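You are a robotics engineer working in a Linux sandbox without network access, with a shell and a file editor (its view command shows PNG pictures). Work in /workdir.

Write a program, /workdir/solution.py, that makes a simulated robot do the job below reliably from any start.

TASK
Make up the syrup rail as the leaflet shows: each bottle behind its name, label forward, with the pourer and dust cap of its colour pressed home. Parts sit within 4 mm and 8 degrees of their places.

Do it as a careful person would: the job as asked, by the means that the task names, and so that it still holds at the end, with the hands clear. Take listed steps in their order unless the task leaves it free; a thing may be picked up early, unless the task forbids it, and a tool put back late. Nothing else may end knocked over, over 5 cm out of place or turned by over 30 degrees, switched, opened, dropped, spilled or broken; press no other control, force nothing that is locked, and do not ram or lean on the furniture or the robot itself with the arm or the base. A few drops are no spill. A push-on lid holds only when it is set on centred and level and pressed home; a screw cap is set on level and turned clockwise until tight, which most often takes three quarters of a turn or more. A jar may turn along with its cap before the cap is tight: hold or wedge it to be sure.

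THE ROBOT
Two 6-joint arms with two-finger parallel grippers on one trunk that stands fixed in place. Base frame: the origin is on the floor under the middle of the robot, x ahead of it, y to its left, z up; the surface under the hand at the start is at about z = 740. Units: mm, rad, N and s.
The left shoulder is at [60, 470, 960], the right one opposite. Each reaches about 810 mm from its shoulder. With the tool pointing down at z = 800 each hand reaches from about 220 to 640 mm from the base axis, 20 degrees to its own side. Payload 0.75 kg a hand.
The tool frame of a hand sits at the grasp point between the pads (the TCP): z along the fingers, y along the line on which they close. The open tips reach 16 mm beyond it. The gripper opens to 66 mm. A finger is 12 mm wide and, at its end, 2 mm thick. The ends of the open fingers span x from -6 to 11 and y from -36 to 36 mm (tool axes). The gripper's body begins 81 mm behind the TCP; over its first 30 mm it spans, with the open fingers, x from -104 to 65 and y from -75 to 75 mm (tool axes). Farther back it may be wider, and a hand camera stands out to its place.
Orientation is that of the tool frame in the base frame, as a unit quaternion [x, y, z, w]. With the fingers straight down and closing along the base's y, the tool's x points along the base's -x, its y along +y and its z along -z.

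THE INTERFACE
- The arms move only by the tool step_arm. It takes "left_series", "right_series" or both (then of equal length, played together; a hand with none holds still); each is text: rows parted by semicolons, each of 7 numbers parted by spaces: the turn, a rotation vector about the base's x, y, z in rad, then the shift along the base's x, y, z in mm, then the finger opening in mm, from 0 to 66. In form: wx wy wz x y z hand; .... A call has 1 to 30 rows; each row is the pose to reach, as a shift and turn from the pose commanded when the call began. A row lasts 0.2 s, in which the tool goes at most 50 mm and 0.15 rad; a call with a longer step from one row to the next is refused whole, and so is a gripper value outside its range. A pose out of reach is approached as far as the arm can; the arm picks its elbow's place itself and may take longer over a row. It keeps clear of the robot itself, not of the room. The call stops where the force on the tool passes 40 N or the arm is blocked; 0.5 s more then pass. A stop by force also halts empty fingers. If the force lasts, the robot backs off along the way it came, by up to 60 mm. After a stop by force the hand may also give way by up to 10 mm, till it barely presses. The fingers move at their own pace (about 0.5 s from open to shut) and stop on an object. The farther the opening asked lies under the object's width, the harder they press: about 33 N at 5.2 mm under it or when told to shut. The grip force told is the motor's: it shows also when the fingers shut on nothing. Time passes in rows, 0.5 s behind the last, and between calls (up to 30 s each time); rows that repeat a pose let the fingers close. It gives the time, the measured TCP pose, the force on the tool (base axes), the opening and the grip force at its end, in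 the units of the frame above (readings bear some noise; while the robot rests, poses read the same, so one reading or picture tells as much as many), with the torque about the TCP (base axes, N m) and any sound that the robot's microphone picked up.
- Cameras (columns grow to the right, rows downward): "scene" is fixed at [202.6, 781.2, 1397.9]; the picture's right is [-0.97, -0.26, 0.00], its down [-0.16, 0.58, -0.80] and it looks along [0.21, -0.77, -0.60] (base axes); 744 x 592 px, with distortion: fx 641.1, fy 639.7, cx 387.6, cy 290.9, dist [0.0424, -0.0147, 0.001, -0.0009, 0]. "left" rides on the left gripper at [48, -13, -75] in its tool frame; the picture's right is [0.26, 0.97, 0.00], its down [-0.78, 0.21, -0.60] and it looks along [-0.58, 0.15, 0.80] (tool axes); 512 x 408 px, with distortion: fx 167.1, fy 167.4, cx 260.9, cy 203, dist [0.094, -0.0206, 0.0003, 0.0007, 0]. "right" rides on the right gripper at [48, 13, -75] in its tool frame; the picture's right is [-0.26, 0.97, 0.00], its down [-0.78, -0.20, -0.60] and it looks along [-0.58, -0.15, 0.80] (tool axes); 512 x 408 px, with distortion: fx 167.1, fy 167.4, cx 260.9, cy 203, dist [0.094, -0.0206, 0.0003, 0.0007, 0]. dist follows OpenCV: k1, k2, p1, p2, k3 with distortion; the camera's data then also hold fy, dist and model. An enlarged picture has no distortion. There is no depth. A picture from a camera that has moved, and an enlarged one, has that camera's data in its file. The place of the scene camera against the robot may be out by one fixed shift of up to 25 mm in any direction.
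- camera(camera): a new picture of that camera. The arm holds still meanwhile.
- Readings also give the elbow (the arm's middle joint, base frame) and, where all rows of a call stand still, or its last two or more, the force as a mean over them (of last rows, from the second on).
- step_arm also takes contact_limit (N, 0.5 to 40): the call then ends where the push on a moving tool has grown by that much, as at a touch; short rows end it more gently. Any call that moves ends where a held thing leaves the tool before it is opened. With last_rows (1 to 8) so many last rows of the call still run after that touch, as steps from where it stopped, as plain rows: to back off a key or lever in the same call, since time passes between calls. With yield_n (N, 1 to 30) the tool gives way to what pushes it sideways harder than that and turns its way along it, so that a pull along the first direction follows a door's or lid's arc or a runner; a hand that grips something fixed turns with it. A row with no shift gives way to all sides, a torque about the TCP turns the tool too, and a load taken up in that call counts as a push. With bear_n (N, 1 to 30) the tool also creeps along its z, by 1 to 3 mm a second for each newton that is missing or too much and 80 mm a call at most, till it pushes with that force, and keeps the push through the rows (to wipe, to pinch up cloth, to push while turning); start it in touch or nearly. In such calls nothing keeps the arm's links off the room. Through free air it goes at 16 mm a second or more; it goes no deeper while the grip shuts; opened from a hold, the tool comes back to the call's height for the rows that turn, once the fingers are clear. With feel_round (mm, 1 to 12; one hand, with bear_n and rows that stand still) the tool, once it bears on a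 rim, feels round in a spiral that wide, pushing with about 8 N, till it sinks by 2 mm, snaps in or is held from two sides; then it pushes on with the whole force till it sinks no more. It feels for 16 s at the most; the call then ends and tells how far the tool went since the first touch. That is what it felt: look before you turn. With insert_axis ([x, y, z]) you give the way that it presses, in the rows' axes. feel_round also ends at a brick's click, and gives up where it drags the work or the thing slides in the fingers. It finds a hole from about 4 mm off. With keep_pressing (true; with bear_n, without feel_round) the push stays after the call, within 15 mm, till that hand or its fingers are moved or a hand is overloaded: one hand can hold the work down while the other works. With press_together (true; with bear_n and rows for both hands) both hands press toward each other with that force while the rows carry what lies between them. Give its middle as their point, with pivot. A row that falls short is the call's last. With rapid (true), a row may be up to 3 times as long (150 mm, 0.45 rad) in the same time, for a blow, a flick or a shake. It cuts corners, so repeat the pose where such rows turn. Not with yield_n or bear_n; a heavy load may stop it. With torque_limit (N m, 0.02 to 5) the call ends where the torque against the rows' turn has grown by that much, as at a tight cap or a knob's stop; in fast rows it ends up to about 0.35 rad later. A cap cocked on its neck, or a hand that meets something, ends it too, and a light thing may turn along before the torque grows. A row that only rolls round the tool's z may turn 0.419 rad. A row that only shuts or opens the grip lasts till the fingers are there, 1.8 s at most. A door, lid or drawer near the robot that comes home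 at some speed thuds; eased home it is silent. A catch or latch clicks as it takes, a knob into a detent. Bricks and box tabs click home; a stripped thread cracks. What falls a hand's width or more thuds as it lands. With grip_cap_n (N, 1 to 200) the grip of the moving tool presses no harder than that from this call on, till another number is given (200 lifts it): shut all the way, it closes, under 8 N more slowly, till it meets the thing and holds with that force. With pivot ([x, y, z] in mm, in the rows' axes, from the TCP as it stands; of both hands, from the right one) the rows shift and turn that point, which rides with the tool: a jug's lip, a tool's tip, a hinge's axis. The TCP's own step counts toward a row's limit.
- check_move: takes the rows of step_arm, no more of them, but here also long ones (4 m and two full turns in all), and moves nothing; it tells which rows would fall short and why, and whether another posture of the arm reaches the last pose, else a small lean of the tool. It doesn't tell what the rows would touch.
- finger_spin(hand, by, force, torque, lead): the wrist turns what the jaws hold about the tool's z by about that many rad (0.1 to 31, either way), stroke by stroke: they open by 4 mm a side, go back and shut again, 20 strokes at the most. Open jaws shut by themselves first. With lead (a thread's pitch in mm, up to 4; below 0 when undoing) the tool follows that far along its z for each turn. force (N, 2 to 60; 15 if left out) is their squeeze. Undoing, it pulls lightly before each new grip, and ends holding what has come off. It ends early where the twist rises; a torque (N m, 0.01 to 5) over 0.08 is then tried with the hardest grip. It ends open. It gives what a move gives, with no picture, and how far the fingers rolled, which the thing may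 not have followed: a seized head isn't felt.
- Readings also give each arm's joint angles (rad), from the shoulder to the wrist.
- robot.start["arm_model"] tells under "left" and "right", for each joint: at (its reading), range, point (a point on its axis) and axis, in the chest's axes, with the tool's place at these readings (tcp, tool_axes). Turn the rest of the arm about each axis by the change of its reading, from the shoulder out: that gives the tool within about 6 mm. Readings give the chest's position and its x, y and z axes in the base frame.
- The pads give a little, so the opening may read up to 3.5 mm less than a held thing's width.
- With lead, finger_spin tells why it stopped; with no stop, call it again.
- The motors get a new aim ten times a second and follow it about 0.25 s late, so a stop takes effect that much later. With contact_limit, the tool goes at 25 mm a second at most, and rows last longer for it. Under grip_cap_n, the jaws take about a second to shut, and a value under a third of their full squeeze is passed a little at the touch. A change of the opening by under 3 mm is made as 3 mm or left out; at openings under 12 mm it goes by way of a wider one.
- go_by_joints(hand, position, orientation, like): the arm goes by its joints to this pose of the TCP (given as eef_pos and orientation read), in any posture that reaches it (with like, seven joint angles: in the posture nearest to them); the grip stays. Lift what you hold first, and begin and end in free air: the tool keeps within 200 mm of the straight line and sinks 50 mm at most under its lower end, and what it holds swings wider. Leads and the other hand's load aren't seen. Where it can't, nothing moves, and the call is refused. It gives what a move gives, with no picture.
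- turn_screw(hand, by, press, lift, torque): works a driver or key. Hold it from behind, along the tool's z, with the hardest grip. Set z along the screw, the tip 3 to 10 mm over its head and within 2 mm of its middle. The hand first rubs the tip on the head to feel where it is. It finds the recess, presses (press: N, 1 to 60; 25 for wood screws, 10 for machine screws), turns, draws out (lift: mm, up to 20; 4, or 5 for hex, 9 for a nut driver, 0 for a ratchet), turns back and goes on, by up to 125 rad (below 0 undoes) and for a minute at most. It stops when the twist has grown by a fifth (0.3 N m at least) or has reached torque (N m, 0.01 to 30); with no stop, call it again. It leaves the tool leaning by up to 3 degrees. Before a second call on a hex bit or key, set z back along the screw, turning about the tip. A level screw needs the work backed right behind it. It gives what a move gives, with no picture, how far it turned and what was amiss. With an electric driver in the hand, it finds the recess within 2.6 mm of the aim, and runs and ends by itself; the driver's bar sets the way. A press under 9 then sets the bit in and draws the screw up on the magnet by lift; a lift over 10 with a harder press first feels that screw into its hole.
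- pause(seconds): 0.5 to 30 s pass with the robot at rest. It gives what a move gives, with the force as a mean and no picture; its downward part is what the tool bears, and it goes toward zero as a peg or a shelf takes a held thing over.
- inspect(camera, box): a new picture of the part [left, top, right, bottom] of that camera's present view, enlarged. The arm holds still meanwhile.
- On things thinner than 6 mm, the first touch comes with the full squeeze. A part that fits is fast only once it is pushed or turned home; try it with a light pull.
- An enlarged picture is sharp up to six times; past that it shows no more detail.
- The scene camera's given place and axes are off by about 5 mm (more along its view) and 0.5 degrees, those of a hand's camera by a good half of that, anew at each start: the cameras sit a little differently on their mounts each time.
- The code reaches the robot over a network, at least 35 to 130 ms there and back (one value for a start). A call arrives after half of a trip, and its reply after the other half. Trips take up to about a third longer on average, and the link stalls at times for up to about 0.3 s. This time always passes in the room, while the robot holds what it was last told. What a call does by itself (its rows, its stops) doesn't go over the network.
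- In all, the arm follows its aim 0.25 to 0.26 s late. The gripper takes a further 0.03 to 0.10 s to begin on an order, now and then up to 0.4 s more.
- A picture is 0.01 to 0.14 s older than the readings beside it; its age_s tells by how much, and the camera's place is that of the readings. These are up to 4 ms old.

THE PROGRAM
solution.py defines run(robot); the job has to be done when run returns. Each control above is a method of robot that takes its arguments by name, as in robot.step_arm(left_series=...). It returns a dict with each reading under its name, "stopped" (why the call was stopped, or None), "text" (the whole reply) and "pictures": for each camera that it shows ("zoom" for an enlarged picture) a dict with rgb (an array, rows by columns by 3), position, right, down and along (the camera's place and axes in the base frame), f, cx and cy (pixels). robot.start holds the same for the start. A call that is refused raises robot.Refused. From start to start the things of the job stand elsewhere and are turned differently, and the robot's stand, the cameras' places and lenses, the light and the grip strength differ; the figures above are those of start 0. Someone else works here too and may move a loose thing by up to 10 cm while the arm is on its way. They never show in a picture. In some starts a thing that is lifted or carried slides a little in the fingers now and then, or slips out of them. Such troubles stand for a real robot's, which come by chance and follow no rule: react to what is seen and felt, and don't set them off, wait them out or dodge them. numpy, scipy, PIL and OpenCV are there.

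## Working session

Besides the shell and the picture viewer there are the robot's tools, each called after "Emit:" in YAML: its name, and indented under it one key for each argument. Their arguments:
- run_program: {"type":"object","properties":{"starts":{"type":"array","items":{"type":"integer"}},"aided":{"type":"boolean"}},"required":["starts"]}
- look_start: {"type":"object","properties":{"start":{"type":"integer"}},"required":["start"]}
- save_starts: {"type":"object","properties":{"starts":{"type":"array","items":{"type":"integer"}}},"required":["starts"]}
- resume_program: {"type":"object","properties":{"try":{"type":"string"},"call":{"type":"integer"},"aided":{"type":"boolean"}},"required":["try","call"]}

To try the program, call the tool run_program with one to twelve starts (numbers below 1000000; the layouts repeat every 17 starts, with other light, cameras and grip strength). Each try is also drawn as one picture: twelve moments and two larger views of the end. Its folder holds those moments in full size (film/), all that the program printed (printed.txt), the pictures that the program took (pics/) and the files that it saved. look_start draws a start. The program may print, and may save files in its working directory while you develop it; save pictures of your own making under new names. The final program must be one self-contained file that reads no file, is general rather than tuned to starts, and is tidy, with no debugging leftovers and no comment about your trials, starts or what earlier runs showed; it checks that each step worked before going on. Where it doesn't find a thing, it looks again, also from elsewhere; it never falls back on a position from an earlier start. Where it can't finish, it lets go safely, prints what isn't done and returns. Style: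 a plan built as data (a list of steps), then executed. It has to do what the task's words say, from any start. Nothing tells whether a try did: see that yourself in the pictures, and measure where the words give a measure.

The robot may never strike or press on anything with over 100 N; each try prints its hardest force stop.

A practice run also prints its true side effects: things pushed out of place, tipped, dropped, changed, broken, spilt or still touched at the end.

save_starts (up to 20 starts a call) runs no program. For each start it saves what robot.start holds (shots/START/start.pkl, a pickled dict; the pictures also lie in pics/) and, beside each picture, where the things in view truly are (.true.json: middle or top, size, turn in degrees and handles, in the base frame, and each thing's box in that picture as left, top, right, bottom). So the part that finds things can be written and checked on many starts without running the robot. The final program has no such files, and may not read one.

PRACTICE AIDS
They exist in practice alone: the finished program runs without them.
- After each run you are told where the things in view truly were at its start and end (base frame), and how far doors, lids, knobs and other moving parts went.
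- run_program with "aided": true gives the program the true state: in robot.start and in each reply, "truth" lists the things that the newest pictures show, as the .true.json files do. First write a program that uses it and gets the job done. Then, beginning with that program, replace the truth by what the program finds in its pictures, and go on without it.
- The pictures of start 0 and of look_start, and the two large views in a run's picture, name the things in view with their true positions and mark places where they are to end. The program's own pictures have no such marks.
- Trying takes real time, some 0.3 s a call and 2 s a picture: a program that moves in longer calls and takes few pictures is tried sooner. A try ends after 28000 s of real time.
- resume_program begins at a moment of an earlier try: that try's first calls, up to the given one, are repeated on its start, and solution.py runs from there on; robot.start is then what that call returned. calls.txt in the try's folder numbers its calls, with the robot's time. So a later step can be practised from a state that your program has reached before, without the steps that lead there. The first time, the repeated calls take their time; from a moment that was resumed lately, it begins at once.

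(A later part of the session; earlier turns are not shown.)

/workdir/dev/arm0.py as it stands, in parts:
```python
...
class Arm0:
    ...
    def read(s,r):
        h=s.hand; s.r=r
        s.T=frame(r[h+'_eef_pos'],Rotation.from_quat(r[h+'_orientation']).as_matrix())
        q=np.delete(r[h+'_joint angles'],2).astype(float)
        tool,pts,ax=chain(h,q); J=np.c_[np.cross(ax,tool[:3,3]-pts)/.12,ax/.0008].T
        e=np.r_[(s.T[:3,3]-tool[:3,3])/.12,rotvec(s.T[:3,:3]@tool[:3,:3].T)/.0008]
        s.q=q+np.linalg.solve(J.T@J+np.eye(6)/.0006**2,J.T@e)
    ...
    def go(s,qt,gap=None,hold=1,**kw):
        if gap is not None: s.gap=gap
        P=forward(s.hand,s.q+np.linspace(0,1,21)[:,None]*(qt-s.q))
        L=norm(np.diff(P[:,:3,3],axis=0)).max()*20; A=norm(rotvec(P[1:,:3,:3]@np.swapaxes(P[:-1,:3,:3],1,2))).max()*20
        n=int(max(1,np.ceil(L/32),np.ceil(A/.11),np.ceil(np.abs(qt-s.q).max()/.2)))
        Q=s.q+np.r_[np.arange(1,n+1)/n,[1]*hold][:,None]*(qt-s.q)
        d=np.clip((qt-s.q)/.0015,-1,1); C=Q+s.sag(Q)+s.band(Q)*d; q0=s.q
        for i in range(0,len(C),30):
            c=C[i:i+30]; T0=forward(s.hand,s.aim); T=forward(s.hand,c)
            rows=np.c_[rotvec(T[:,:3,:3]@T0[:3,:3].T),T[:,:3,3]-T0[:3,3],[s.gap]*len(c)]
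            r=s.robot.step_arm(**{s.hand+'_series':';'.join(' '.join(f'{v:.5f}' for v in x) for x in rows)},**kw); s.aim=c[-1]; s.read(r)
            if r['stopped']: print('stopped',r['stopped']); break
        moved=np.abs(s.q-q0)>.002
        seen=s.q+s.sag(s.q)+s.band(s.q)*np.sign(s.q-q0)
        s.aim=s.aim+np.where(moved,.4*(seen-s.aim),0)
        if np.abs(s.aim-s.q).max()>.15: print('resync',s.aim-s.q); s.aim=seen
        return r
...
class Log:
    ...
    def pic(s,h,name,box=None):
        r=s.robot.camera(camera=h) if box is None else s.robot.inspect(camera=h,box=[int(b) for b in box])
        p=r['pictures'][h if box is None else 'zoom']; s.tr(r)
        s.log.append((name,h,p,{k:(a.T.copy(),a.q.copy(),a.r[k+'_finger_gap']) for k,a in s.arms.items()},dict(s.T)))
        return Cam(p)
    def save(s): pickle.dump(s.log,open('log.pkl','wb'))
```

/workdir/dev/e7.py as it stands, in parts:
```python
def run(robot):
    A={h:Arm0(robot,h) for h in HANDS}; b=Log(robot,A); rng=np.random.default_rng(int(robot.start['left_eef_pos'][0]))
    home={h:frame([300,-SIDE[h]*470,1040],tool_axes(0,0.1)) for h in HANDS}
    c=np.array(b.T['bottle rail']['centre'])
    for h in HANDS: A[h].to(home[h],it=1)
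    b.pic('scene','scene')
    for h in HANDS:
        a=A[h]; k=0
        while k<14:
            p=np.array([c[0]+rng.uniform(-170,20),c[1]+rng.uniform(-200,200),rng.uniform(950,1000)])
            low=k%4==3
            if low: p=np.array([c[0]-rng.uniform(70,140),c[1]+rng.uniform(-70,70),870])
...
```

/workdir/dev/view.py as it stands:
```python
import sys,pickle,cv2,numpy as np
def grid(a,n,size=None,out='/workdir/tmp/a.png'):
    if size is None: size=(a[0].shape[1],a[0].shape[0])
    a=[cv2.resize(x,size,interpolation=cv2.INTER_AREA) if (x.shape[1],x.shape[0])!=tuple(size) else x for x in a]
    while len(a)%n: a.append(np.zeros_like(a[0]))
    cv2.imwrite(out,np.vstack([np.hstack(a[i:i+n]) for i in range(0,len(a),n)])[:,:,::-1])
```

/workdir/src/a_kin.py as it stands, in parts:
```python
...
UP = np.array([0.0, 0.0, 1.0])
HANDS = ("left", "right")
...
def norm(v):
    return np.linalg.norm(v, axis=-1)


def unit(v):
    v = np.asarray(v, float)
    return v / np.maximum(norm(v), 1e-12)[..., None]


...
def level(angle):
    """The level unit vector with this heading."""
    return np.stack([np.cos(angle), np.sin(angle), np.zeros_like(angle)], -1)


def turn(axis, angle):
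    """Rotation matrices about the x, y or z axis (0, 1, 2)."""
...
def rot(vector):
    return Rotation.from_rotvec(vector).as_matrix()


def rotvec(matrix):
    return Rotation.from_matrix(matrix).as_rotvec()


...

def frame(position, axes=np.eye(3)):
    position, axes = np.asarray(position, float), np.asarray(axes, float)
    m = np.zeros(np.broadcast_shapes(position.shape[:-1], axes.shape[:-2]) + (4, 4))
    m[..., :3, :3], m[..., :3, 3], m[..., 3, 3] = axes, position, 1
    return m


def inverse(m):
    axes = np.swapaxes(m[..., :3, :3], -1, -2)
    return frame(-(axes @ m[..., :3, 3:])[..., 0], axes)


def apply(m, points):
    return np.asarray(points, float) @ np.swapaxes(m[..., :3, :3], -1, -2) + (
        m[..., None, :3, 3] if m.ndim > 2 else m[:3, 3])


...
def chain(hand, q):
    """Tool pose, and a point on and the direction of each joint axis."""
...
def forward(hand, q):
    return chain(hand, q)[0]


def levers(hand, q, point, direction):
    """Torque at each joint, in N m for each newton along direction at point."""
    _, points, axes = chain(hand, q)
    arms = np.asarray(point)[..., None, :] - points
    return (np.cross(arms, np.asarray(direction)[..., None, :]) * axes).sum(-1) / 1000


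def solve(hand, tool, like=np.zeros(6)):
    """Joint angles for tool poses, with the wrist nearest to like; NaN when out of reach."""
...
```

Emit:
run_program:
  starts: [0,4,11,16]
  aided: true

```text
start 0: the program crashed; ended at 26 s after 19 calls; force stops 0; side effects: none; picture: runs/010_start0/film.png
truly, at the start (base frame, mm): bottle rail middle [503.0, 85.0, 756.0], turned -95.0 degrees; mint bottle middle [489.0, -303.0, 810.0], turned 22.0 degrees; honey bottle middle [581.0, 352.0, 810.0], turned -153.0 degrees; berry bottle middle [626.0, -229.0, 810.0], turned -98.0 degrees; violet bottle middle [474.0, 462.0, 810.0], turned -86.0 degrees; orgeat bottle middle [454.0, 326.0, 810.0], turned 103.0 degrees; green pourer middle [340.0, -170.0, 779.0], turned -91.0 degrees; green dust cap middle [366.0, 260.0, 756.0], turned -95.0 degrees; yellow pourer middle [343.0, -20.0, 779.0], turned -91.0 degrees; yellow dust cap middle [325.0, 330.0, 756.0], turned -94.0 degrees; red pourer middle [339.0, -220.0, 779.0], turned -91.0 degrees; red dust cap middle [390.0, 52.0, 748.0], turned 13.0 degrees; purple pourer middle [342.0, -70.0, 779.0], turned -91.0 degrees; purple dust cap middle [383.0, 298.0, 756.0], turned -94.0 degrees; blue pourer middle [341.0, -120.0, 779.0], turned -91.0 degrees; blue dust cap middle [344.0, 200.0, 756.0], turned -88.0 degrees
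truly, at the end (base frame, mm): bottle rail middle [503.0, 85.0, 756.0], turned -95.0 degrees; mint bottle middle [489.0, -303.0, 810.0], turned 22.0 degrees; honey bottle middle [581.0, 352.0, 810.0], turned -153.0 degrees; berry bottle middle [626.0, -229.0, 810.0], turned -98.0 degrees; violet bottle middle [474.0, 462.0, 810.0], turned -86.0 degrees; orgeat bottle middle [454.0, 326.0, 810.0], turned 103.0 degrees; green pourer middle [340.0, -170.0, 779.0], turned -91.0 degrees; green dust cap middle [366.0, 260.0, 756.0], turned -95.0 degrees; yellow pourer middle [343.0, -20.0, 779.0], turned -91.0 degrees; yellow dust cap middle [325.0, 330.0, 756.0], turned -94.0 degrees; red pourer middle [339.0, -220.0, 779.0], turned -91.0 degrees; red dust cap middle [390.0, 52.0, 748.0], turned 13.0 degrees; purple pourer middle [342.0, -70.0, 779.0], turned -91.0 degrees; purple dust cap middle [383.0, 298.0, 756.0], turned -94.0 degrees; blue pourer middle [341.0, -120.0, 779.0], turned -91.0 degrees; blue dust cap middle [344.0, 200.0, 756.0], turned -88.0 degrees
Traceback (most recent call last):
  File "solution.py", line 246, in run
    if a.T[2,3]<940: a.to(shifted(a.T,[0,0,90]),it=1)
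                     ~~~~^^^^^^^^^^^^^^^^^^^^^^^^^^^^
  File "solution.py", line 210, in to
    s.go(solve(s.hand,T,s.q if (like is None or k) else like),gap,hold)
    ~~~~^^^^^^^^^^^^^^^^^^^^^^^^^^^^^^^^^^^^^^^^^^^^^^^^^^^^^^^^^^^^^^^
  File "solution.py", line 201, in go
    r=s.robot.step_arm(**{s.hand+'_series':';'.join(' '.join(f'{v:.5f}' for v in x) for x in rows)},**kw); s.aim=c[-1]; s.read(r)
Refused: row 1 steps farther than a row can; nothing moved

start 4: the program crashed; ended at 23 s after 17 calls; force stops 0; side effects: none; picture: runs/010_start4/film.png
truly, at the start (base frame, mm): bottle rail middle [504.0, -25.0, 756.0], turned -104.0 degrees; mint bottle middle [469.0, -435.0, 810.0], turned -133.0 degrees; honey bottle middle [679.0, 207.0, 810.0], turned -129.0 degrees; berry bottle middle [525.0, -338.0, 810.0], turned -104.0 degrees; violet bottle middle [618.0, 321.0, 810.0], turned -53.0 degrees; orgeat bottle middle [458.0, 254.0, 810.0], turned 122.0 degrees; green pourer middle [373.0, -270.0, 779.0], turned -93.0 degrees; green dust cap middle [327.0, 123.0, 756.0], turned -66.0 degrees; yellow pourer middle [380.0, -120.0, 779.0], turned -93.0 degrees; yellow dust cap middle [395.0, 260.0, 756.0], turned -119.0 degrees; red pourer middle [370.0, -320.0, 779.0], turned -93.0 degrees; red dust cap middle [380.0, 21.0, 748.0], turned -115.0 degrees; purple pourer middle [378.0, -170.0, 779.0], turned -93.0 degrees; purple dust cap middle [392.0, 181.0, 756.0], turned -84.0 degrees; blue pourer middle [375.0, -220.0, 779.0], turned -93.0 degrees; blue dust cap middle [387.0, 113.0, 756.0], turned -108.0 degrees
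truly, at the end (base frame, mm): bottle rail middle [504.0, -25.0, 756.0], turned -104.0 degrees; mint bottle middle [469.0, -435.0, 810.0], turned -133.0 degrees; honey bottle middle [679.0, 207.0, 810.0], turned -129.0 degrees; berry bottle middle [525.0, -338.0, 810.0], turned -104.0 degrees; violet bottle middle [618.0, 321.0, 810.0], turned -53.0 degrees; orgeat bottle middle [458.0, 254.0, 810.0], turned 122.0 degrees; green pourer middle [373.0, -270.0, 779.0], turned -93.0 degrees; yellow pourer middle [380.0, -120.0, 779.0], turned -93.0 degrees; red pourer middle [370.0, -320.0, 779.0], turned -93.0 degrees; red dust cap middle [380.0, 21.0, 748.0], turned -115.0 degrees; purple pourer middle [378.0, -170.0, 779.0], turned -93.0 degrees; blue pourer middle [375.0, -220.0, 779.0], turned -93.0 degrees; pourer block middle [375.0, -220.0, 749.0], turned -93.0 degrees; rail leaflet middle [728.0, -141.0, 873.0], turned -93.0 degrees
Traceback (most recent call last):
  File "solution.py", line 251, in run
    a.go(q,20,hold=2); b.pic(h,f'p{k}')
    ~~~~^^^^^^^^^^^^^
  File "solution.py", line 201, in go
    r=s.robot.step_arm(**{s.hand+'_series':';'.join(' '.join(f'{v:.5f}' for v in x) for x in rows)},**kw); s.aim=c[-1]; s.read(r)
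Refused: row 1 steps farther than a row can; nothing moved

start 11: the program crashed; ended at 30 s after 19 calls; force stops 0; side effects: none; picture: runs/010_start11/film.png
truly, at the start (base frame, mm): bottle rail middle [479.0, -95.0, 756.0], turned -95.0 degrees; mint bottle middle [475.0, -383.0, 810.0], turned 49.0 degrees; honey bottle middle [602.0, 166.0, 810.0], turned -97.0 degrees; berry bottle middle [596.0, -293.0, 810.0], turned -107.0 degrees; violet bottle middle [499.0, 282.0, 810.0], turned -86.0 degrees; orgeat bottle middle [484.0, 183.0, 810.0], turned -105.0 degrees; green pourer middle [373.0, -287.0, 779.0], turned -90.0 degrees; green dust cap middle [334.0, 116.0, 748.0], turned 82.0 degrees; yellow pourer middle [373.0, -137.0, 779.0], turned -90.0 degrees; yellow dust cap middle [374.0, 110.0, 756.0], turned -108.0 degrees; red pourer middle [373.0, -337.0, 779.0], turned -90.0 degrees; red dust cap middle [385.0, -37.0, 748.0], turned 61.0 degrees; purple pourer middle [373.0, -187.0, 779.0], turned -90.0 degrees; purple dust cap middle [380.0, 178.0, 756.0], turned -93.0 degrees; blue pourer middle [373.0, -237.0, 779.0], turned -90.0 degrees; blue dust cap middle [336.0, -57.0, 756.0], turned -79.0 degrees
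truly, at the end (base frame, mm): bottle rail middle [479.0, -95.0, 756.0], turned -95.0 degrees; mint bottle middle [475.0, -383.0, 810.0], turned 49.0 degrees; honey bottle middle [602.0, 166.0, 810.0], turned -97.0 degrees; berry bottle middle [596.0, -293.0, 810.0], turned -107.0 degrees; violet bottle middle [499.0, 282.0, 810.0], turned -86.0 degrees; orgeat bottle middle [484.0, 183.0, 810.0], turned -105.0 degrees; green pourer middle [373.0, -287.0, 779.0], turned -90.0 degrees; yellow pourer middle [373.0, -137.0, 779.0], turned -90.0 degrees; yellow dust cap middle [374.0, 110.0, 756.0], turned -108.0 degrees; red pourer middle [373.0, -337.0, 779.0], turned -90.0 degrees; red dust cap middle [385.0, -37.0, 748.0], turned 61.0 degrees; purple pourer middle [373.0, -187.0, 779.0], turned -90.0 degrees; purple dust cap middle [380.0, 178.0, 756.0], turned -93.0 degrees; blue pourer middle [373.0, -237.0, 779.0], turned -90.0 degrees; blue dust cap middle [336.0, -57.0, 756.0], turned -79.0 degrees; pourer block middle [373.0, -237.0, 749.0], turned -90.0 degrees
Traceback (most recent call last):
  File "solution.py", line 246, in run
    if a.T[2,3]<940: a.to(shifted(a.T,[0,0,90]),it=1)
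                     ~~~~^^^^^^^^^^^^^^^^^^^^^^^^^^^^
  File "solution.py", line 210, in to
    s.go(solve(s.hand,T,s.q if (like is None or k) else like),gap,hold)
    ~~~~^^^^^^^^^^^^^^^^^^^^^^^^^^^^^^^^^^^^^^^^^^^^^^^^^^^^^^^^^^^^^^^
  File "solution.py", line 201, in go
    r=s.robot.step_arm(**{s.hand+'_series':';'.join(' '.join(f'{v:.5f}' for v in x) for x in rows)},**kw); s.aim=c[-1]; s.read(r)
Refused: row 1 steps farther than a row can; nothing moved

start 16: the program crashed; ended at 29 s after 20 calls; force stops 0; side effects: none; picture: runs/010_start16/film.png
truly, at the start (base frame, mm): bottle rail middle [458.0, -50.0, 756.0], turned -80.0 degrees; mint bottle middle [434.0, -306.0, 810.0], turned -157.0 degrees; honey bottle middle [632.0, 170.0, 810.0], turned -152.0 degrees; berry bottle middle [520.0, -339.0, 810.0], turned -127.0 degrees; violet bottle middle [463.0, 334.0, 810.0], turned -78.0 degrees; orgeat bottle middle [401.0, 214.0, 810.0], turned -146.0 degrees; green pourer middle [338.0, -302.0, 779.0], turned -90.0 degrees; green dust cap middle [286.0, 148.0, 756.0], turned -94.0 degrees; yellow pourer middle [338.0, -152.0, 779.0], turned -90.0 degrees; yellow dust cap middle [280.0, 280.0, 756.0], turned -56.0 degrees; red pourer middle [338.0, -352.0, 779.0], turned -90.0 degrees; red dust cap middle [282.0, -7.0, 756.0], turned -92.0 degrees; purple pourer middle [338.0, -202.0, 779.0], turned -90.0 degrees; purple dust cap middle [359.0, 286.0, 748.0], turned 117.0 degrees; blue pourer middle [338.0, -252.0, 779.0], turned -90.0 degrees; blue dust cap middle [330.0, 31.0, 748.0], turned -164.0 degrees
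truly, at the end (base frame, mm): bottle rail middle [458.0, -50.0, 756.0], turned -80.0 degrees; mint bottle middle [434.0, -306.0, 810.0], turned -157.0 degrees; honey bottle middle [632.0, 170.0, 810.0], turned -152.0 degrees; berry bottle middle [520.0, -339.0, 810.0], turned -127.0 degrees; violet bottle middle [463.0, 334.0, 810.0], turned -78.0 degrees; orgeat bottle middle [401.0, 214.0, 810.0], turned -146.0 degrees; green pourer middle [338.0, -302.0, 779.0], turned -90.0 degrees; green dust cap middle [286.0, 148.0, 756.0], turned -94.0 degrees; yellow pourer middle [338.0, -152.0, 779.0], turned -90.0 degrees; red pourer middle [338.0, -352.0, 779.0], turned -90.0 degrees; red dust cap middle [282.0, -7.0, 756.0], turned -92.0 degrees; purple pourer middle [338.0, -202.0, 779.0], turned -90.0 degrees; blue pourer middle [338.0, -252.0, 779.0], turned -90.0 degrees; blue dust cap middle [330.0, 31.0, 748.0], turned -164.0 degrees; pourer block middle [338.0, -252.0, 749.0], turned -90.0 degrees; rail leaflet middle [673.0, -149.0, 873.0], turned -89.0 degrees
Traceback (most recent call last):
  File "solution.py", line 246, in run
    if a.T[2,3]<940: a.to(shifted(a.T,[0,0,90]),it=1)
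                     ~~~~^^^^^^^^^^^^^^^^^^^^^^^^^^^^
  File "solution.py", line 210, in to
    s.go(solve(s.hand,T,s.q if (like is None or k) else like),gap,hold)
    ~~~~^^^^^^^^^^^^^^^^^^^^^^^^^^^^^^^^^^^^^^^^^^^^^^^^^^^^^^^^^^^^^^^
  File "solution.py", line 201, in go
    r=s.robot.step_arm(**{s.hand+'_series':';'.join(' '.join(f'{v:.5f}' for v in x) for x in rows)},**kw); s.aim=c[-1]; s.read(r)
Refused: row 1 steps farther than a row can; nothing moved
```

```bash
cd /workdir; python3 - <<'E'
s=open('dev/arm0.py').read()
s=s.replace("        for i in range(0,len(C),30):","""        K=np.vstack([s.aim,C]); P=forward(s.hand,K); m=np.ceil(np.maximum(norm(np.diff(P[:,:3,3],axis=0))/47,norm(rotvec(P[1:,:3,:3]@np.swapaxes(P[:-1,:3,:3],1,2)))/.14)+1e-9).astype(int)
        C=np.vstack([a+(b-a)*np.arange(1,k+1)[:,None]/k for a,b,k in zip(K,K[1:],m)])
        for i in range(0,len(C),30):""")
open('dev/arm0.py','w').write(s)
s=open('dev/e7.py').read()
s=s.replace("def run(robot):","def run(robot):\n    try: run2(robot)\n    except Exception as e: print(repr(e))\ndef run2(robot):").replace("b.pic(h,f'p{k}')","b.pic(h,f'p{k}'); b.save()")
open('dev/e7.py','w').write(s)
E
cat src/a_kin.py dev/cam.py dev/arm0.py dev/e7.py > solution.py
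```

```text
(no output)
```

Emit:
run_program:
  starts: [0,4,16]
  aided: true

```text
start 0: the program ran to its end; ended at 146 s after 99 calls; force stops 0; side effects: none; picture: runs/011_start0/film.png
truly, at the start (base frame, mm): bottle rail middle [503.0, 85.0, 756.0], turned -95.0 degrees; mint bottle middle [489.0, -303.0, 810.0], turned 22.0 degrees; honey bottle middle [581.0, 352.0, 810.0], turned -153.0 degrees; berry bottle middle [626.0, -229.0, 810.0], turned -98.0 degrees; violet bottle middle [474.0, 462.0, 810.0], turned -86.0 degrees; orgeat bottle middle [454.0, 326.0, 810.0], turned 103.0 degrees; green pourer middle [340.0, -170.0, 779.0], turned -91.0 degrees; green dust cap middle [366.0, 260.0, 756.0], turned -95.0 degrees; yellow pourer middle [343.0, -20.0, 779.0], turned -91.0 degrees; yellow dust cap middle [325.0, 330.0, 756.0], turned -94.0 degrees; red pourer middle [339.0, -220.0, 779.0], turned -91.0 degrees; red dust cap middle [390.0, 52.0, 748.0], turned 13.0 degrees; purple pourer middle [342.0, -70.0, 779.0], turned -91.0 degrees; purple dust cap middle [383.0, 298.0, 756.0], turned -94.0 degrees; blue pourer middle [341.0, -120.0, 779.0], turned -91.0 degrees; blue dust cap middle [344.0, 200.0, 756.0], turned -88.0 degrees
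truly, at the end (base frame, mm): bottle rail middle [503.0, 85.0, 756.0], turned -95.0 degrees; mint bottle middle [489.0, -303.0, 810.0], turned 22.0 degrees; honey bottle middle [581.0, 352.0, 810.0], turned -153.0 degrees; berry bottle middle [626.0, -229.0, 810.0], turned -98.0 degrees; violet bottle middle [474.0, 462.0, 810.0], turned -86.0 degrees; orgeat bottle middle [454.0, 326.0, 810.0], turned 103.0 degrees; green pourer middle [340.0, -170.0, 779.0], turned -91.0 degrees; green dust cap middle [366.0, 260.0, 756.0], turned -95.0 degrees; yellow pourer middle [343.0, -20.0, 779.0], turned -91.0 degrees; yellow dust cap middle [325.0, 330.0, 756.0], turned -94.0 degrees; red pourer middle [339.0, -220.0, 779.0], turned -91.0 degrees; red dust cap middle [390.0, 52.0, 748.0], turned 13.0 degrees; purple pourer middle [342.0, -70.0, 779.0], turned -91.0 degrees; purple dust cap middle [383.0, 298.0, 756.0], turned -94.0 degrees; blue pourer middle [341.0, -120.0, 779.0], turned -91.0 degrees; ring arm middle [381.0, -770.0, 753.0], turned -170.0 degrees

start 4: the program ran to its end; ended at 132 s after 93 calls; force stops 0; side effects: none; picture: runs/011_start4/film.png
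truly, at the start (base frame, mm): bottle rail middle [504.0, -25.0, 756.0], turned -104.0 degrees; mint bottle middle [469.0, -435.0, 810.0], turned -133.0 degrees; honey bottle middle [679.0, 207.0, 810.0], turned -129.0 degrees; berry bottle middle [525.0, -338.0, 810.0], turned -104.0 degrees; violet bottle middle [618.0, 321.0, 810.0], turned -53.0 degrees; orgeat bottle middle [458.0, 254.0, 810.0], turned 122.0 degrees; green pourer middle [373.0, -270.0, 779.0], turned -93.0 degrees; green dust cap middle [327.0, 123.0, 756.0], turned -66.0 degrees; yellow pourer middle [380.0, -120.0, 779.0], turned -93.0 degrees; yellow dust cap middle [395.0, 260.0, 756.0], turned -119.0 degrees; red pourer middle [370.0, -320.0, 779.0], turned -93.0 degrees; red dust cap middle [380.0, 21.0, 748.0], turned -115.0 degrees; purple pourer middle [378.0, -170.0, 779.0], turned -93.0 degrees; purple dust cap middle [392.0, 181.0, 756.0], turned -84.0 degrees; blue pourer middle [375.0, -220.0, 779.0], turned -93.0 degrees; blue dust cap middle [387.0, 113.0, 756.0], turned -108.0 degrees
truly, at the end (base frame, mm): bottle rail middle [504.0, -25.0, 756.0], turned -104.0 degrees; mint bottle middle [469.0, -435.0, 810.0], turned -133.0 degrees; honey bottle middle [679.0, 207.0, 810.0], turned -129.0 degrees; berry bottle middle [525.0, -338.0, 810.0], turned -104.0 degrees; violet bottle middle [618.0, 321.0, 810.0], turned -53.0 degrees; orgeat bottle middle [458.0, 254.0, 810.0], turned 122.0 degrees; green pourer middle [373.0, -270.0, 779.0], turned -93.0 degrees; yellow pourer middle [380.0, -120.0, 779.0], turned -93.0 degrees; red pourer middle [370.0, -320.0, 779.0], turned -93.0 degrees; purple pourer middle [378.0, -170.0, 779.0], turned -93.0 degrees; blue pourer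 middle [375.0, -220.0, 779.0], turned -93.0 degrees; pourer block middle [375.0, -220.0, 749.0], turned -93.0 degrees; rubber seal middle [405.0, 765.0, 755.0], turned -90.0 degrees

start 16: the program ran to its end; ended at 161 s after 100 calls; force stops 0; side effects: none; picture: runs/011_start16/film.png
truly, at the start (base frame, mm): bottle rail middle [458.0, -50.0, 756.0], turned -80.0 degrees; mint bottle middle [434.0, -306.0, 810.0], turned -157.0 degrees; honey bottle middle [632.0, 170.0, 810.0], turned -152.0 degrees; berry bottle middle [520.0, -339.0, 810.0], turned -127.0 degrees; violet bottle middle [463.0, 334.0, 810.0], turned -78.0 degrees; orgeat bottle middle [401.0, 214.0, 810.0], turned -146.0 degrees; green pourer middle [338.0, -302.0, 779.0], turned -90.0 degrees; green dust cap middle [286.0, 148.0, 756.0], turned -94.0 degrees; yellow pourer middle [338.0, -152.0, 779.0], turned -90.0 degrees; yellow dust cap middle [280.0, 280.0, 756.0], turned -56.0 degrees; red pourer middle [338.0, -352.0, 779.0], turned -90.0 degrees; red dust cap middle [282.0, -7.0, 756.0], turned -92.0 degrees; purple pourer middle [338.0, -202.0, 779.0], turned -90.0 degrees; purple dust cap middle [359.0, 286.0, 748.0], turned 117.0 degrees; blue pourer middle [338.0, -252.0, 779.0], turned -90.0 degrees; blue dust cap middle [330.0, 31.0, 748.0], turned -164.0 degrees
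truly, at the end (base frame, mm): bottle rail middle [458.0, -50.0, 756.0], turned -80.0 degrees; mint bottle middle [434.0, -306.0, 810.0], turned -157.0 degrees; honey bottle middle [632.0, 170.0, 810.0], turned -152.0 degrees; berry bottle middle [520.0, -339.0, 810.0], turned -127.0 degrees; violet bottle middle [463.0, 334.0, 810.0], turned -78.0 degrees; orgeat bottle middle [401.0, 214.0, 810.0], turned -146.0 degrees; green pourer middle [338.0, -302.0, 779.0], turned -90.0 degrees; green dust cap middle [286.0, 148.0, 756.0], turned -94.0 degrees; yellow pourer middle [338.0, -152.0, 779.0], turned -90.0 degrees; red pourer middle [338.0, -352.0, 779.0], turned -90.0 degrees; red dust cap middle [282.0, -7.0, 756.0], turned -92.0 degrees; purple pourer middle [338.0, -202.0, 779.0], turned -90.0 degrees; blue pourer middle [338.0, -252.0, 779.0], turned -90.0 degrees; blue dust cap middle [330.0, 31.0, 748.0], turned -164.0 degrees; pourer block middle [338.0, -252.0, 749.0], turned -90.0 degrees; rubber seal middle [355.0, 765.0, 755.0], turned -90.0 degrees
```

```bash
cd /workdir; cat > dev/vis0.py <<'E'
class View:
    def __init__(s,p):
        s.rgb=p['rgb']; U,_,V=np.linalg.svd(np.array([p['right'],p['down'],p['along']],float).T)
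        s.T=frame(p['position'],U@V); s.f=np.array([p['f'],p.get('fy',p['f'])]); s.c=np.array([p['cx'],p['cy']]); s.d=np.array(p['dist'],float) if 'dist' in p else None
        s.size=np.array(s.rgb.shape[1::-1]); s.im=cv2.GaussianBlur(s.rgb.astype(np.float32),(0,0),.7)
    def px(s,Y):
        z=np.maximum(Y[...,2],1e-3); x=Y[...,0]/z; y=Y[...,1]/z
        if s.d is not None:
            k1,k2,p1,p2,k3=s.d; r2=np.minimum(x*x+y*y,3.6); g=1+r2*(k1+r2*(k2+r2*k3))
            x,y=x*g+2*p1*x*y+p2*(r2+2*x*x),y*g+p1*(r2+2*y*y)+2*p2*x*y
        return np.stack([x,y],-1)*s.f+s.c
    def inside(s,uv,m=2): return ((uv>m)&(uv<s.size-1-m)).all(-1)
def rail_edges(eye,depth=24,rw=25.5,pitch=74,plate=(182,-6,-26),step=4):
    P=[];N=[];K=[]
    def seg(a,b,out,kind):
        a,b=np.array(a,float),np.array(b,float); n=max(2,int(norm(b-a)/step)); t=(np.arange(n)+.5)[:,None]/n
        P.append(a+t*(b-a)); N.append(np.tile(np.r_[unit(b-a),out],(n,1))); K.append([kind]*n)
    lo,hi=np.array([-190,-38,-32.]),np.array([190,38,0.])
    for ax in range(3):
        i,j=(ax+1)%3,(ax+2)%3
        for si in(-1,1):
            for sj in(-1,1):
                a=lo.copy();b=hi.copy(); a[i]=b[i]=(hi if si>0 else lo)[i]; a[j]=b[j]=(hi if sj>0 else lo)[j]
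                vi,vj=si*(eye[i]-a[i])>0,sj*(eye[j]-a[j])>0
                if vi!=vj:
                    o=np.zeros(3); o[j if vi else i]=sj if vi else si; seg(a,b,o,0 if max(a[2],b[2])>-1 else 3)
    if eye[1]<-60:
        w,t,u=plate; y=-38.3
        seg([-w,y,t],[w,y,t],[0,0,1],1); seg([-w,y,u],[w,y,u],[0,0,-1],1); seg([-w,y,t],[-w,y,u],[-1,0,0],1); seg([w,y,t],[w,y,u],[1,0,0],1)
    a=np.arange(36)*2*np.pi/36
    for k in range(-2,3):
        P.append(level(a)*rw+[k*pitch,0,0]); N.append(np.c_[level(a+np.pi/2),level(a)]); K.append([2]*36)
    N=np.vstack(N); return np.vstack(P),N[:,:3],N[:,3:],np.concatenate(K)
def normals(v,M,P,Tn,O):
    uv=v.px(apply(M,P)); t=unit(v.px(apply(M,P+.1*Tn))-uv); n=np.c_[-t[:,1],t[:,0]]
    return uv,n*np.sign(((v.px(apply(M,P+.1*O))-uv)*n).sum(-1))[:,None]
def profiles(img,uv,n,L,step=.5,wid=1):
    s=np.arange(-L-1,L+1+step/2,step); t=np.c_[-n[:,1],n[:,0]]; acc=0
    for w in np.arange(-wid,wid+1):
        g=(uv+w*t)[:,None]+s[None,:,None]*n[:,None]; g=g.astype(np.float32)
        acc=acc+cv2.remap(img,g[...,0],g[...,1],cv2.INTER_LINEAR,borderMode=cv2.BORDER_REPLICATE)
    k=int(1/step); acc=acc/(2*wid+1)
    return s[k:-k],(acc[:,2*k:]-acc[:,:-2*k])
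def fit_rail(v,M,free,**kw):
    """M: rail->camera"""
    im=v.im; lum=np.sqrt(im.mean(2)); yel=np.sqrt(im[...,:2].mean(2))-np.sqrt(im[...,2])*.6
    maps=[lum,-2*yel,lum*3,lum*.7]
    P,Tn,O,K=rail_edges(inverse(M)[:3,3],**kw)
    uv,n=normals(v,M,P,Tn,O)
    G=[np.stack([cv2.Sobel(cv2.GaussianBlur(m,(0,0),1.),-1,1,0),cv2.Sobel(cv2.GaussianBlur(m,(0,0),1.),-1,0,1)],-1)/4 for m in maps]
    best=(-1,None); ctr=M[:3,3]
    for roll in np.radians([-4,-2,0,2,4]):
      for sc in (.96,1,1.04):
        M1=frame(ctr*sc,rot(unit(ctr)*roll)@M[:3,:3])
        a=np.radians(np.arange(-9,9.1,.6)); e1=unit(np.cross(ctr,[0,1,0])); e2=np.cross(unit(ctr),e1)
        Rs=rot((a[:,None,None]*e1+a[None,:,None]*e2).reshape(-1,3)); _,n=normals(v,M1,P,Tn,O)
        U=v.px(apply(M1,P[::2])@np.swapaxes(Rs,1,2)); I=np.clip(np.round(U).astype(int),0,v.size-1)
        g=(np.array(G)[K[::2],I[...,1],I[...,0]]*n[::2]).sum(-1); g=np.maximum(g,0)*v.inside(U)*free[I[...,1],I[...,0]]
        S=(g/(g+.7)).sum(1); k=S.argmax()
        if S[k]>best[0]: best=(S[k],frame([0,0,0],Rs[k])@M1)
    M=best[1]
    for L in (5,4,3,2,2,1.5,1.5):
        P,Tn,O,K=rail_edges(inverse(M)[:3,3],**kw); uv,n=normals(v,M,P,Tn,O); I=np.clip(np.round(uv).astype(int),0,v.size-1)
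        ok=v.inside(uv,4)&free[I[:,1],I[:,0]]&(apply(M,P)[:,2]>10); P,K,uv,n=P[ok],K[ok],uv[ok],n[ok]
        g=0
        for k,m in enumerate(maps):
            s,gg=profiles(m,uv,n,L); g=g+gg*(K==k)[:,None]
        i=np.clip((g*np.exp(-.5*(s/L)**2)).argmax(1),1,len(s)-2); r=np.arange(len(i)); a,b,c=g[r,i-1],g[r,i],g[r,i+1]
        d=s[i]+.5*np.clip(.5*(a-c)/np.minimum(a-2*b+c,-1e-6),-1,1); w=np.clip(b,0,None); w=(w/(w+.7))**2*(b>=a)*(b>=c)*np.where(K==3,.1,1)
        Y=apply(M,P); J=np.array([((v.px(Y+.01*e)-uv)*n).sum(-1)/.01 for e in np.eye(3)]).T; J=np.c_[J,np.cross(Y-M[:3,3],J)]
        x=np.zeros(6)
        for _ in range(6):
            W=w/(1+((d-J@x)/(L/4))**2)**2; H=(J.T*W)@J/.4**2+np.diag([1e-2]*3+[100]*3); x=np.linalg.solve(H,(J.T*W)@d/.4**2)
        M=frame(M[:3,3]+x[:3],rot(x[3:])@M[:3,:3])
    return M,H,(P,K,uv,n,d-J@x,W)
def finger_pts(gap):
    out=[]
    for s in(-1,1):
        pts=[(x,s*(gap/2+y),z) for z,x0,x1,y0,y1 in [(17,-4,9,-.5,3),(-30,-22,16,4,24),(-52,-32,28,7,29),(-65,-30,27,7,29)] for x in(x0,x1) for y in(y0,y1)]
        out.append(np.array(pts,float))
    return out
def free_mask(v,tool,gap,grow=5):
    m=np.ones(v.rgb.shape[:2],np.uint8)
    for P in finger_pts(gap):
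        t=np.linspace(0,1,8)[:,None,None,None]; Q=(P[:,None]*t+P[None]*(1-t)).reshape(-1,3)
        Y=apply(inverse(v.T)@tool,Q); uv=v.px(Y[Y[:,2]>3]); hull=cv2.convexHull(np.clip(uv,-5000,5000).astype(np.int32)); cv2.fillConvexPoly(m,hull,0); cv2.polylines(m,[hull],True,0,2*grow)
    return m>0
E
cat > tmp/cal1.py <<'E'
exec(open('dev/util.py').read()); exec(open('dev/vis0.py').read())
out={}; ims=[]
for s in (0,4,16):
    L=pickle.load(open(f'runs/011_start{s}/log.pkl','rb')); out[s]=[]
    for name,h,pic,A,T in L:
        t=T['bottle rail']; W=frame(np.array(t['centre'])+[0,0,16],turn(2,np.radians(t['yaw']))); v=View(pic)
        free=free_mask(v,A[h][0],A[h][2]) if h!='scene' else np.ones(v.rgb.shape[:2],bool)
        M,H,(P,K,uv,n,res,w)=fit_rail(v,inverse(v.T)@W,free)
        C=W@inverse(M)
        if h!='scene':
            tool=C@inverse(v.T)@A[h][0]; e=rotvec(tool[:3,:3]@A[h][0][:3,:3].T)
            if s==4: print(name,h,'q',A[h][1],'dp',np.round(tool[:3,3]-A[h][0][:3,3],1),'dr(tool)',np.round(np.degrees(A[h][0][:3,:3].T@e),1),'n %.0f rms %.2f'%(w.sum(),np.sqrt((w*res**2).sum()/w.sum())))
            out[s].append((name,h,A[h][0],A[h][1],inverse(A[h][0])@v.T,M,H,W,w.sum(),(P,K,uv,n,res,w,v.T)))
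        im=v.rgb.copy(); im[~free]=im[~free]//2+[0,0,60]
        for p,x in zip(uv,w): cv2.circle(im,tuple(np.round(p).astype(int)),1,(0,255,0) if x>.1 else (255,0,0),-1)
        if s==4 and len(ims)<6 and h!='scene' and name in('p1','p3','p4','p5','p8','p10'): ims.append(im)
pickle.dump(out,open('tmp/cal.pkl','wb')); grid(ims,3)
E
time python3 tmp/cal1.py
```

```text
p1 left q [ 0.94 -0.13  2.41  0.98 -0.26 -0.83] dp [-10.5  -1.1  -1.1] dr(tool) [-1.  -2.7  5. ] n 175 rms 0.15
p2 left q [ 0.8   0.01  2.06  0.17  0.35 -0.22] dp [-9.6 -2.9 -1.5] dr(tool) [-1.1 -3.   5.3] n 201 rms 0.13
p21 left q [ 0.8   0.01  2.06  0.18  0.35 -0.24] dp [-10.8  -3.6  -0.8] dr(tool) [-1.3 -3.   5.4] n 213 rms 0.13
p2-1 left q [ 0.81  0.    2.07  0.16  0.34 -0.21] dp [-10.3  -3.2  -1.4] dr(tool) [-1.1 -3.1  5.4] n 210 rms 0.14
p3 left q [ 1.09  0.58  1.07 -0.06  1.16  0.16] dp [-9.4 -2.2 -1.3] dr(tool) [-1.2 -3.4  4.5] n 185 rms 0.13
p4 left q [ 0.77  0.51  1.69  0.93  0.42 -1.27] dp [-5.5 -1.6 -2.6] dr(tool) [-2.1 -0.9  5.3] n 116 rms 0.14
p5 left q [ 0.83  0.52  1.11 -0.14  1.06  0.32] dp [-13.9  -1.9   0.2] dr(tool) [-1.  -4.5  4.4] n 148 rms 0.15
p6 left q [ 0.68 -0.03  2.22 -1.33 -0.41  1.09] dp [-16.6  -3.9  -7.2] dr(tool) [ 1.9 -1.9  5.7] n 132 rms 0.11
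p7 left q [ 0.93  0.37  1.53  0.35  0.51 -0.5 ] dp [-10.4  -2.   -2.7] dr(tool) [-1.9 -2.8  5.7] n 120 rms 0.11
p8 left q [ 1.06  0.49  1.75 -1.15  0.44  1.55] dp [-14.8 -10.5  -2.3] dr(tool) [ 1.4 -2.1  4.7] n 154 rms 0.17
p9 left q [ 0.92  0.38  1.37 -0.25  1.03  0.61] dp [-11.4  -3.4  -0.7] dr(tool) [ 0.1 -3.9  4.2] n 188 rms 0.14
p91 left q [ 0.92  0.38  1.36 -0.24  1.04  0.62] dp [-10.6  -4.1  -0.4] dr(tool) [ 0.1 -3.8  4.2] n 190 rms 0.14
p9-1 left q [ 0.93  0.38  1.36 -0.25  1.04  0.62] dp [-11.7  -3.9  -0.4] dr(tool) [-0.  -3.9  4.2] n 183 rms 0.15
p10 left q [ 0.98  0.77  0.71  0.02  1.3  -0.04] dp [-8.6 -1.8  0.1] dr(tool) [-1.7 -3.1  4.4] n 134 rms 0.15
p11 left q [ 0.91  0.02  2.39  0.36 -0.47 -0.26] dp [-10.3  -5.4   3.3] dr(tool) [ 0.3 -2.5  4.7] n 104 rms 0.14
p13 left q [ 0.61  0.71  0.7  -0.    1.73  0.45] dp [-8.8 -2.9  0.7] dr(tool) [-0.7 -3.4  3.2] n 115 rms 0.14
p14 left q [ 0.92  0.28  1.65 -0.11  0.55  0.17] dp [-10.3  -5.1   0.7] dr(tool) [-0.7 -3.   5. ] n 187 rms 0.13
p1 right q [ 0.56 -0.04  2.37 -0.97 -0.29  0.79] dp [-2.   2.   3.1] dr(tool) [-0.2 -1.7  0.1] n 162 rms 0.12
p2 right q [ 0.69  0.02  1.96  0.36  0.72 -0.7 ] dp [-0.2  2.6  3.8] dr(tool) [ 0.3 -1.5  0.1] n 149 rms 0.15
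p21 right q [ 0.69  0.02  1.96  0.36  0.72 -0.69] dp [-0.4  2.9  3.9] dr(tool) [ 0.2 -1.5  0. ] n 137 rms 0.15
p2-1 right q [ 0.69  0.02  1.96  0.36  0.72 -0.7 ] dp [-0.3  2.9  4.2] dr(tool) [ 0.2 -1.5  0. ] n 144 rms 0.14
p3 right q [ 0.86  0.18  1.88  0.72  0.29 -0.87] dp [-0.6  1.5  4.2] dr(tool) [ 0.9 -1.3  0.3] n 115 rms 0.14
p4 right q [ 0.87  0.42  1.79  0.56  0.39 -0.81] dp [-0.5  5.4 -2.1] dr(tool) [ 2.  -1.2 -0.2] n 100 rms 0.14
p5 right q [ 0.84  0.67  0.86 -0.05  1.4   0.2 ] dp [-1.8  2.9  0.9] dr(tool) [-1.3 -1.5 -0.3] n 124 rms 0.14
p6 right q [ 0.57 -0.15  2.31 -1.4  -0.29  1.23] dp [-4.8  0.2  6.5] dr(tool) [-0.4 -0.9  0.5] n 96 rms 0.14
p7 right q [ 0.82 -0.14  2.   -0.18  0.88  0.43] dp [-1.6  6.2  6.1] dr(tool) [-0.7 -0.4  0.3] n 127 rms 0.15
p8 right q [ 0.91  0.43  1.79  0.42  0.3  -0.57] dp [-1.2  2.8 -1. ] dr(tool) [ 1.2 -2.2 -0.6] n 112 rms 0.14
p9 right q [ 0.95  0.59  1.17 -0.4   0.85  0.7 ] dp [-1.7  3.3  1.2] dr(tool) [-1.1 -0.9  0.3] n 148 rms 0.11
p91 right q [ 0.95  0.6   1.17 -0.39  0.85  0.69] dp [-2.   3.2  1. ] dr(tool) [-1.1 -1.   0.3] n 155 rms 0.12
p9-1 right q [ 0.95  0.59  1.18 -0.39  0.84  0.69] dp [-1.9  3.3  0.9] dr(tool) [-1.1 -1.   0.3] n 138 rms 0.12
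p10 right q [ 0.82  0.41  1.33 -0.03  1.06  0.1 ] dp [-0.8  3.6  2.1] dr(tool) [-1.  -1.4  0.1] n 122 rms 0.15
p11 right q [ 1.05  0.06  2.24  1.28 -0.48 -0.97] dp [-1.9 -1.8 -0.7] dr(tool) [ 1.3 -1.5 -0. ] n 140 rms 0.13
p12 right q [ 0.93  0.54  1.65 -0.48  0.16  0.54] dp [-2.8  3.6  0.6] dr(tool) [-0.2 -1.9 -0.1] n 126 rms 0.15
p13 right q [ 1.08  0.46  1.43 -0.72  0.65  1.03] dp [-4.6  3.1  0.1] dr(tool) [-1.  -0.9  0.3] n 133 rms 0.13
p14 right q [ 1.01  0.62  0.89 -0.18  1.66  1.68] dp [-4.4  6.6  2.3] dr(tool) [-0.3  0.4  0.1] n 156 rms 0.13
real	0m56.448s
user	0m52.:00s
sys	0m3.543s
```

```bash
cd /workdir; cat > tmp/cal2.py <<'E'
exec(open('dev/util.py').read())
from scipy.optimize import least_squares
D=pickle.load(open('tmp/cal.pkl','rb'))
def gt(h,q):
    tool,pts,_=chain(h,q); com=apply(tool,[-15,0,-115]) if tool.ndim==2 else apply(tool,[[-15,0,-115]])[:,0]
    w=levers(h,q,pts[...,3,:],-UP); t=levers(h,q,com,-UP)
    return np.c_[0*w[:,0],w[:,1]/.4,w[:,2]/.3,t[:,3]/.085,t[:,4]/.085,t[:,5]/.015]
for mode in ['off','flex','flex+bl']:
  print(mode)
  for s,L in D.items():
    L=[l for l in L if l[8]>60]
    W0=L[0][7]
    def res(x,rep=False):
        W=frame(W0[:3,3]+[x[0],x[1],0],turn(2,x[2])@W0[:3,:3]); out=[x[:3]/[.3,.3,.005]]
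        for k,h in enumerate(HANDS):
            y=x[3+24*k:27+24*k]; l=[a for a in L if a[1]==h]; q=np.array([a[3] for a in l]); g=gt(h,q)
            qt=q+y[:6]+(y[12:18]*g if mode!='off' else 0)+(y[18:24]*np.tanh(g/.05)*[0,0,0,1,1,1] if 'bl' in mode else 0)
            mount=np.mean([a[4] for a in l],0); mount=frame(mount[:3,3]+y[6:9],rot(y[9:12])@mount[:3,:3])
            M=inverse(forward(h,qt)@mount)@W; Mo=np.array([a[5] for a in l])
            e=np.c_[M[:,:3,3]-Mo[:,:3,3],rotvec(M[:,:3,:3]@np.swapaxes(Mo[:,:3,:3],1,2))]
            S=np.array([np.linalg.inv(np.linalg.cholesky(np.linalg.inv(a[6])+np.diag([.4**2]*3+[.002**2]*3))) for a in l])
            out+=[(S@e[...,None]).ravel(),y/np.r_[[.05]*6,[3]*3,[.005]*3,[.02]*12]]
            if rep: print(' ',s,h,'off',np.degrees(y[:6]),'mount',y[6:9],np.degrees(y[9:12]),'\n        flex',np.degrees(y[13:18]),'bl',np.degrees(y[21:]),'res mm',e[:,:3].std(0),'deg',np.degrees(e[:,3:].std(0)))
        return np.concatenate(out)
    r=least_squares(res,np.zeros(51),loss='soft_l1',x_scale=np.r_[1,1,.01,np.tile(np.r_[[.01]*6,[1]*3,[.01]*15],2)]); 
    if mode!='off': res(r.x,True)
    print(s,'cost',r.cost)
E
time python3 tmp/cal2.py
```

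```text
off
0 cost 215.91799036705703
4 cost 172.90516876896703
16 cost 155.2763411932237
flex
  0 left off [ 0.25 -0.49  0.51 -0.94 -0.16 -2.48] mount [ 3.68 -4.13  2.79] [-0.43 -0.71  0.03] 
        flex [ 0.31 -0.2   0.37  0.12 -0.  ] bl [ 0. -0. -0.] res mm [0.56 1.71 1.75] deg [0.66 0.41 0.29]
  0 right off [ 0.24 -0.04  0.28 -0.39  0.2   3.12] mount [ 5.    2.56 -6.  ] [ 0.21 -0.35  0.01] 
        flex [ 0.12 -0.58  0.18  0.05 -0.18] bl [0. 0. 0.] res mm [0.29 0.65 0.9 ] deg [0.37 0.18 0.39]
0 cost 206.73062934492907
  4 left off [ 0.53 -0.3   0.48 -1.45 -1.65 -3.46] mount [ 6.65 -2.06  3.97] [-0.38 -1.32  0.03] 
        flex [-0.09 -0.33  1.02  0.24 -0.05] bl [ 0. -0.  0.] res mm [0.63 0.86 0.88] deg [0.36 0.17 0.21]
  4 right off [-0.44  0.05 -0.2   0.83 -0.78 -0.69] mount [0.29 1.22 2.33] [ 0.04 -0.53 -0.01] 
        flex [ 0.03 -0.21  0.26 -0.15 -0.04] bl [0. 0. 0.] res mm [0.64 0.83 1.37] deg [0.36 0.31 0.37]
4 cost 157.23210454634852
  16 left off [ 0.79 -0.01 -0.04 -2.29  0.58 -1.05] mount [-2.2   0.97 -0.82] [-1.04 -0.15  0.01] 
        flex [ 0.31 -0.54 -0.1  -0.26  0.11] bl [ 0.  0. -0.] res mm [0.93 1.32 1.98] deg [0.54 0.32 0.56]
  16 right off [-0.17 -0.39  0.36  0.28 -0.17 -2.34] mount [-0.7   1.43  3.22] [ 0.01 -0.75 -0.03] 
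        flex [ 0.01 -0.    0.33  0.17 -0.18] bl [0. 0. 0.] res mm [0.4  0.69 0.68] deg [0.56 0.23 0.19]
16 cost 149.73514447857895
flex+bl
  0 left off [ 0.25 -0.5   0.33 -0.97  0.15 -2.47] mount [ 4.11 -4.27  2.74] [-0.42 -0.65  0.03] 
        flex [ 0.37 -0.12  0.5   0.29 -0.  ] bl [-0.08 -0.44 -0.07] res mm [0.62 1.73 1.7 ] deg [0.66 0.4  0.3 ]
  0 right off [ 0.24 -0.01  0.22 -0.4   0.2   3.11] mount [ 4.99  2.48 -6.08] [ 0.21 -0.36  0.01] 
        flex [ 0.11 -0.53  0.27  0.1  -0.03] bl [-0.03 -0.03 -0.69] res mm [0.29 0.64 0.91] deg [0.37 0.18 0.39]
0 cost 204.11383971029332
  4 left off [ 0.51 -0.27  0.45 -1.44 -1.67 -3.47] mount [ 6.57 -2.13  3.97] [-0.37 -1.32  0.03] 
        flex [-0.11 -0.32  1.11  0.23 -0.02] bl [-0.02  0.04 -0.37] res mm [0.61 0.86 0.89] deg [0.36 0.17 0.21]
  4 right off [-0.49  0.1  -0.31  0.84 -0.66 -0.75] mount [0.49 1.36 2.24] [-0.01 -0.49 -0.02] 
        flex [ 0.01 -0.15  0.34  0.01 -0.01] bl [-0.05 -0.21 -0.21] res mm [0.44 0.81 1.41] deg [0.36 0.29 0.38]
4 cost 155.2448241743963
  16 left off [ 0.75  0.12 -0.29 -2.26  0.64 -1.12] mount [-1.72  0.47 -1.3 ] [-1.03 -0.07  0.01] 
        flex [ 0.31 -0.49  0.02  0.08  0.03] bl [-0.09 -0.26  0.76] res mm [0.77 1.41 1.91] deg [0.53 0.31 0.53]
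  16 right off [-0.15 -0.3   0.28  0.28 -0.22 -2.31] mount [-0.66  1.16  3.01] [ 0.03 -0.79 -0.03] 
        flex [-0.    0.03 -0.05  0.17 -0.04] bl [ 0.09  0.04 -1.25] res mm [0.36 0.69 0.6 ] deg [0.55 0.22 0.19]
16 cost 143.22375448407027
real	0m17.341s
user	0m32.007s
sys	0m0.055s
```

```bash
cd /workdir; cp tmp/a.png tmp/b.png; cat > tmp/t.py <<'E'
exec(open('dev/util.py').read()); exec(open('dev/vis0.py').read())
L=pickle.load(open('runs/009_start11/log.pkl','rb')); ims=[]
for n,h,pic,A,T in L:
    if n in('z66','z27','z0'):
        v=View(pic); im=(255*(v.rgb/255)**.6).astype(np.uint8); g=A[h][2]
        for s in(-1,1):
            P=np.array([[-2.5,s*g/2,16],[7.5,s*g/2,16],[7.5,s*(g/2+2),16],[0,s*g/2,0]]); uv=v.px(apply(inverse(v.T)@A[h][0],P))
            for p in uv: cv2.circle(im,tuple(np.round(p).astype(int)),2,(255,0,0),-1)
        ims.append(im)
grid(ims,3,(512,410))
a=cv2.imread('tmp/a.png'); b=cv2.imread('tmp/b.png'); cv2.imwrite('tmp/a.png',np.vstack([a,b[:408]]))
E
python3 tmp/t.py
```

```text
(no output)
```

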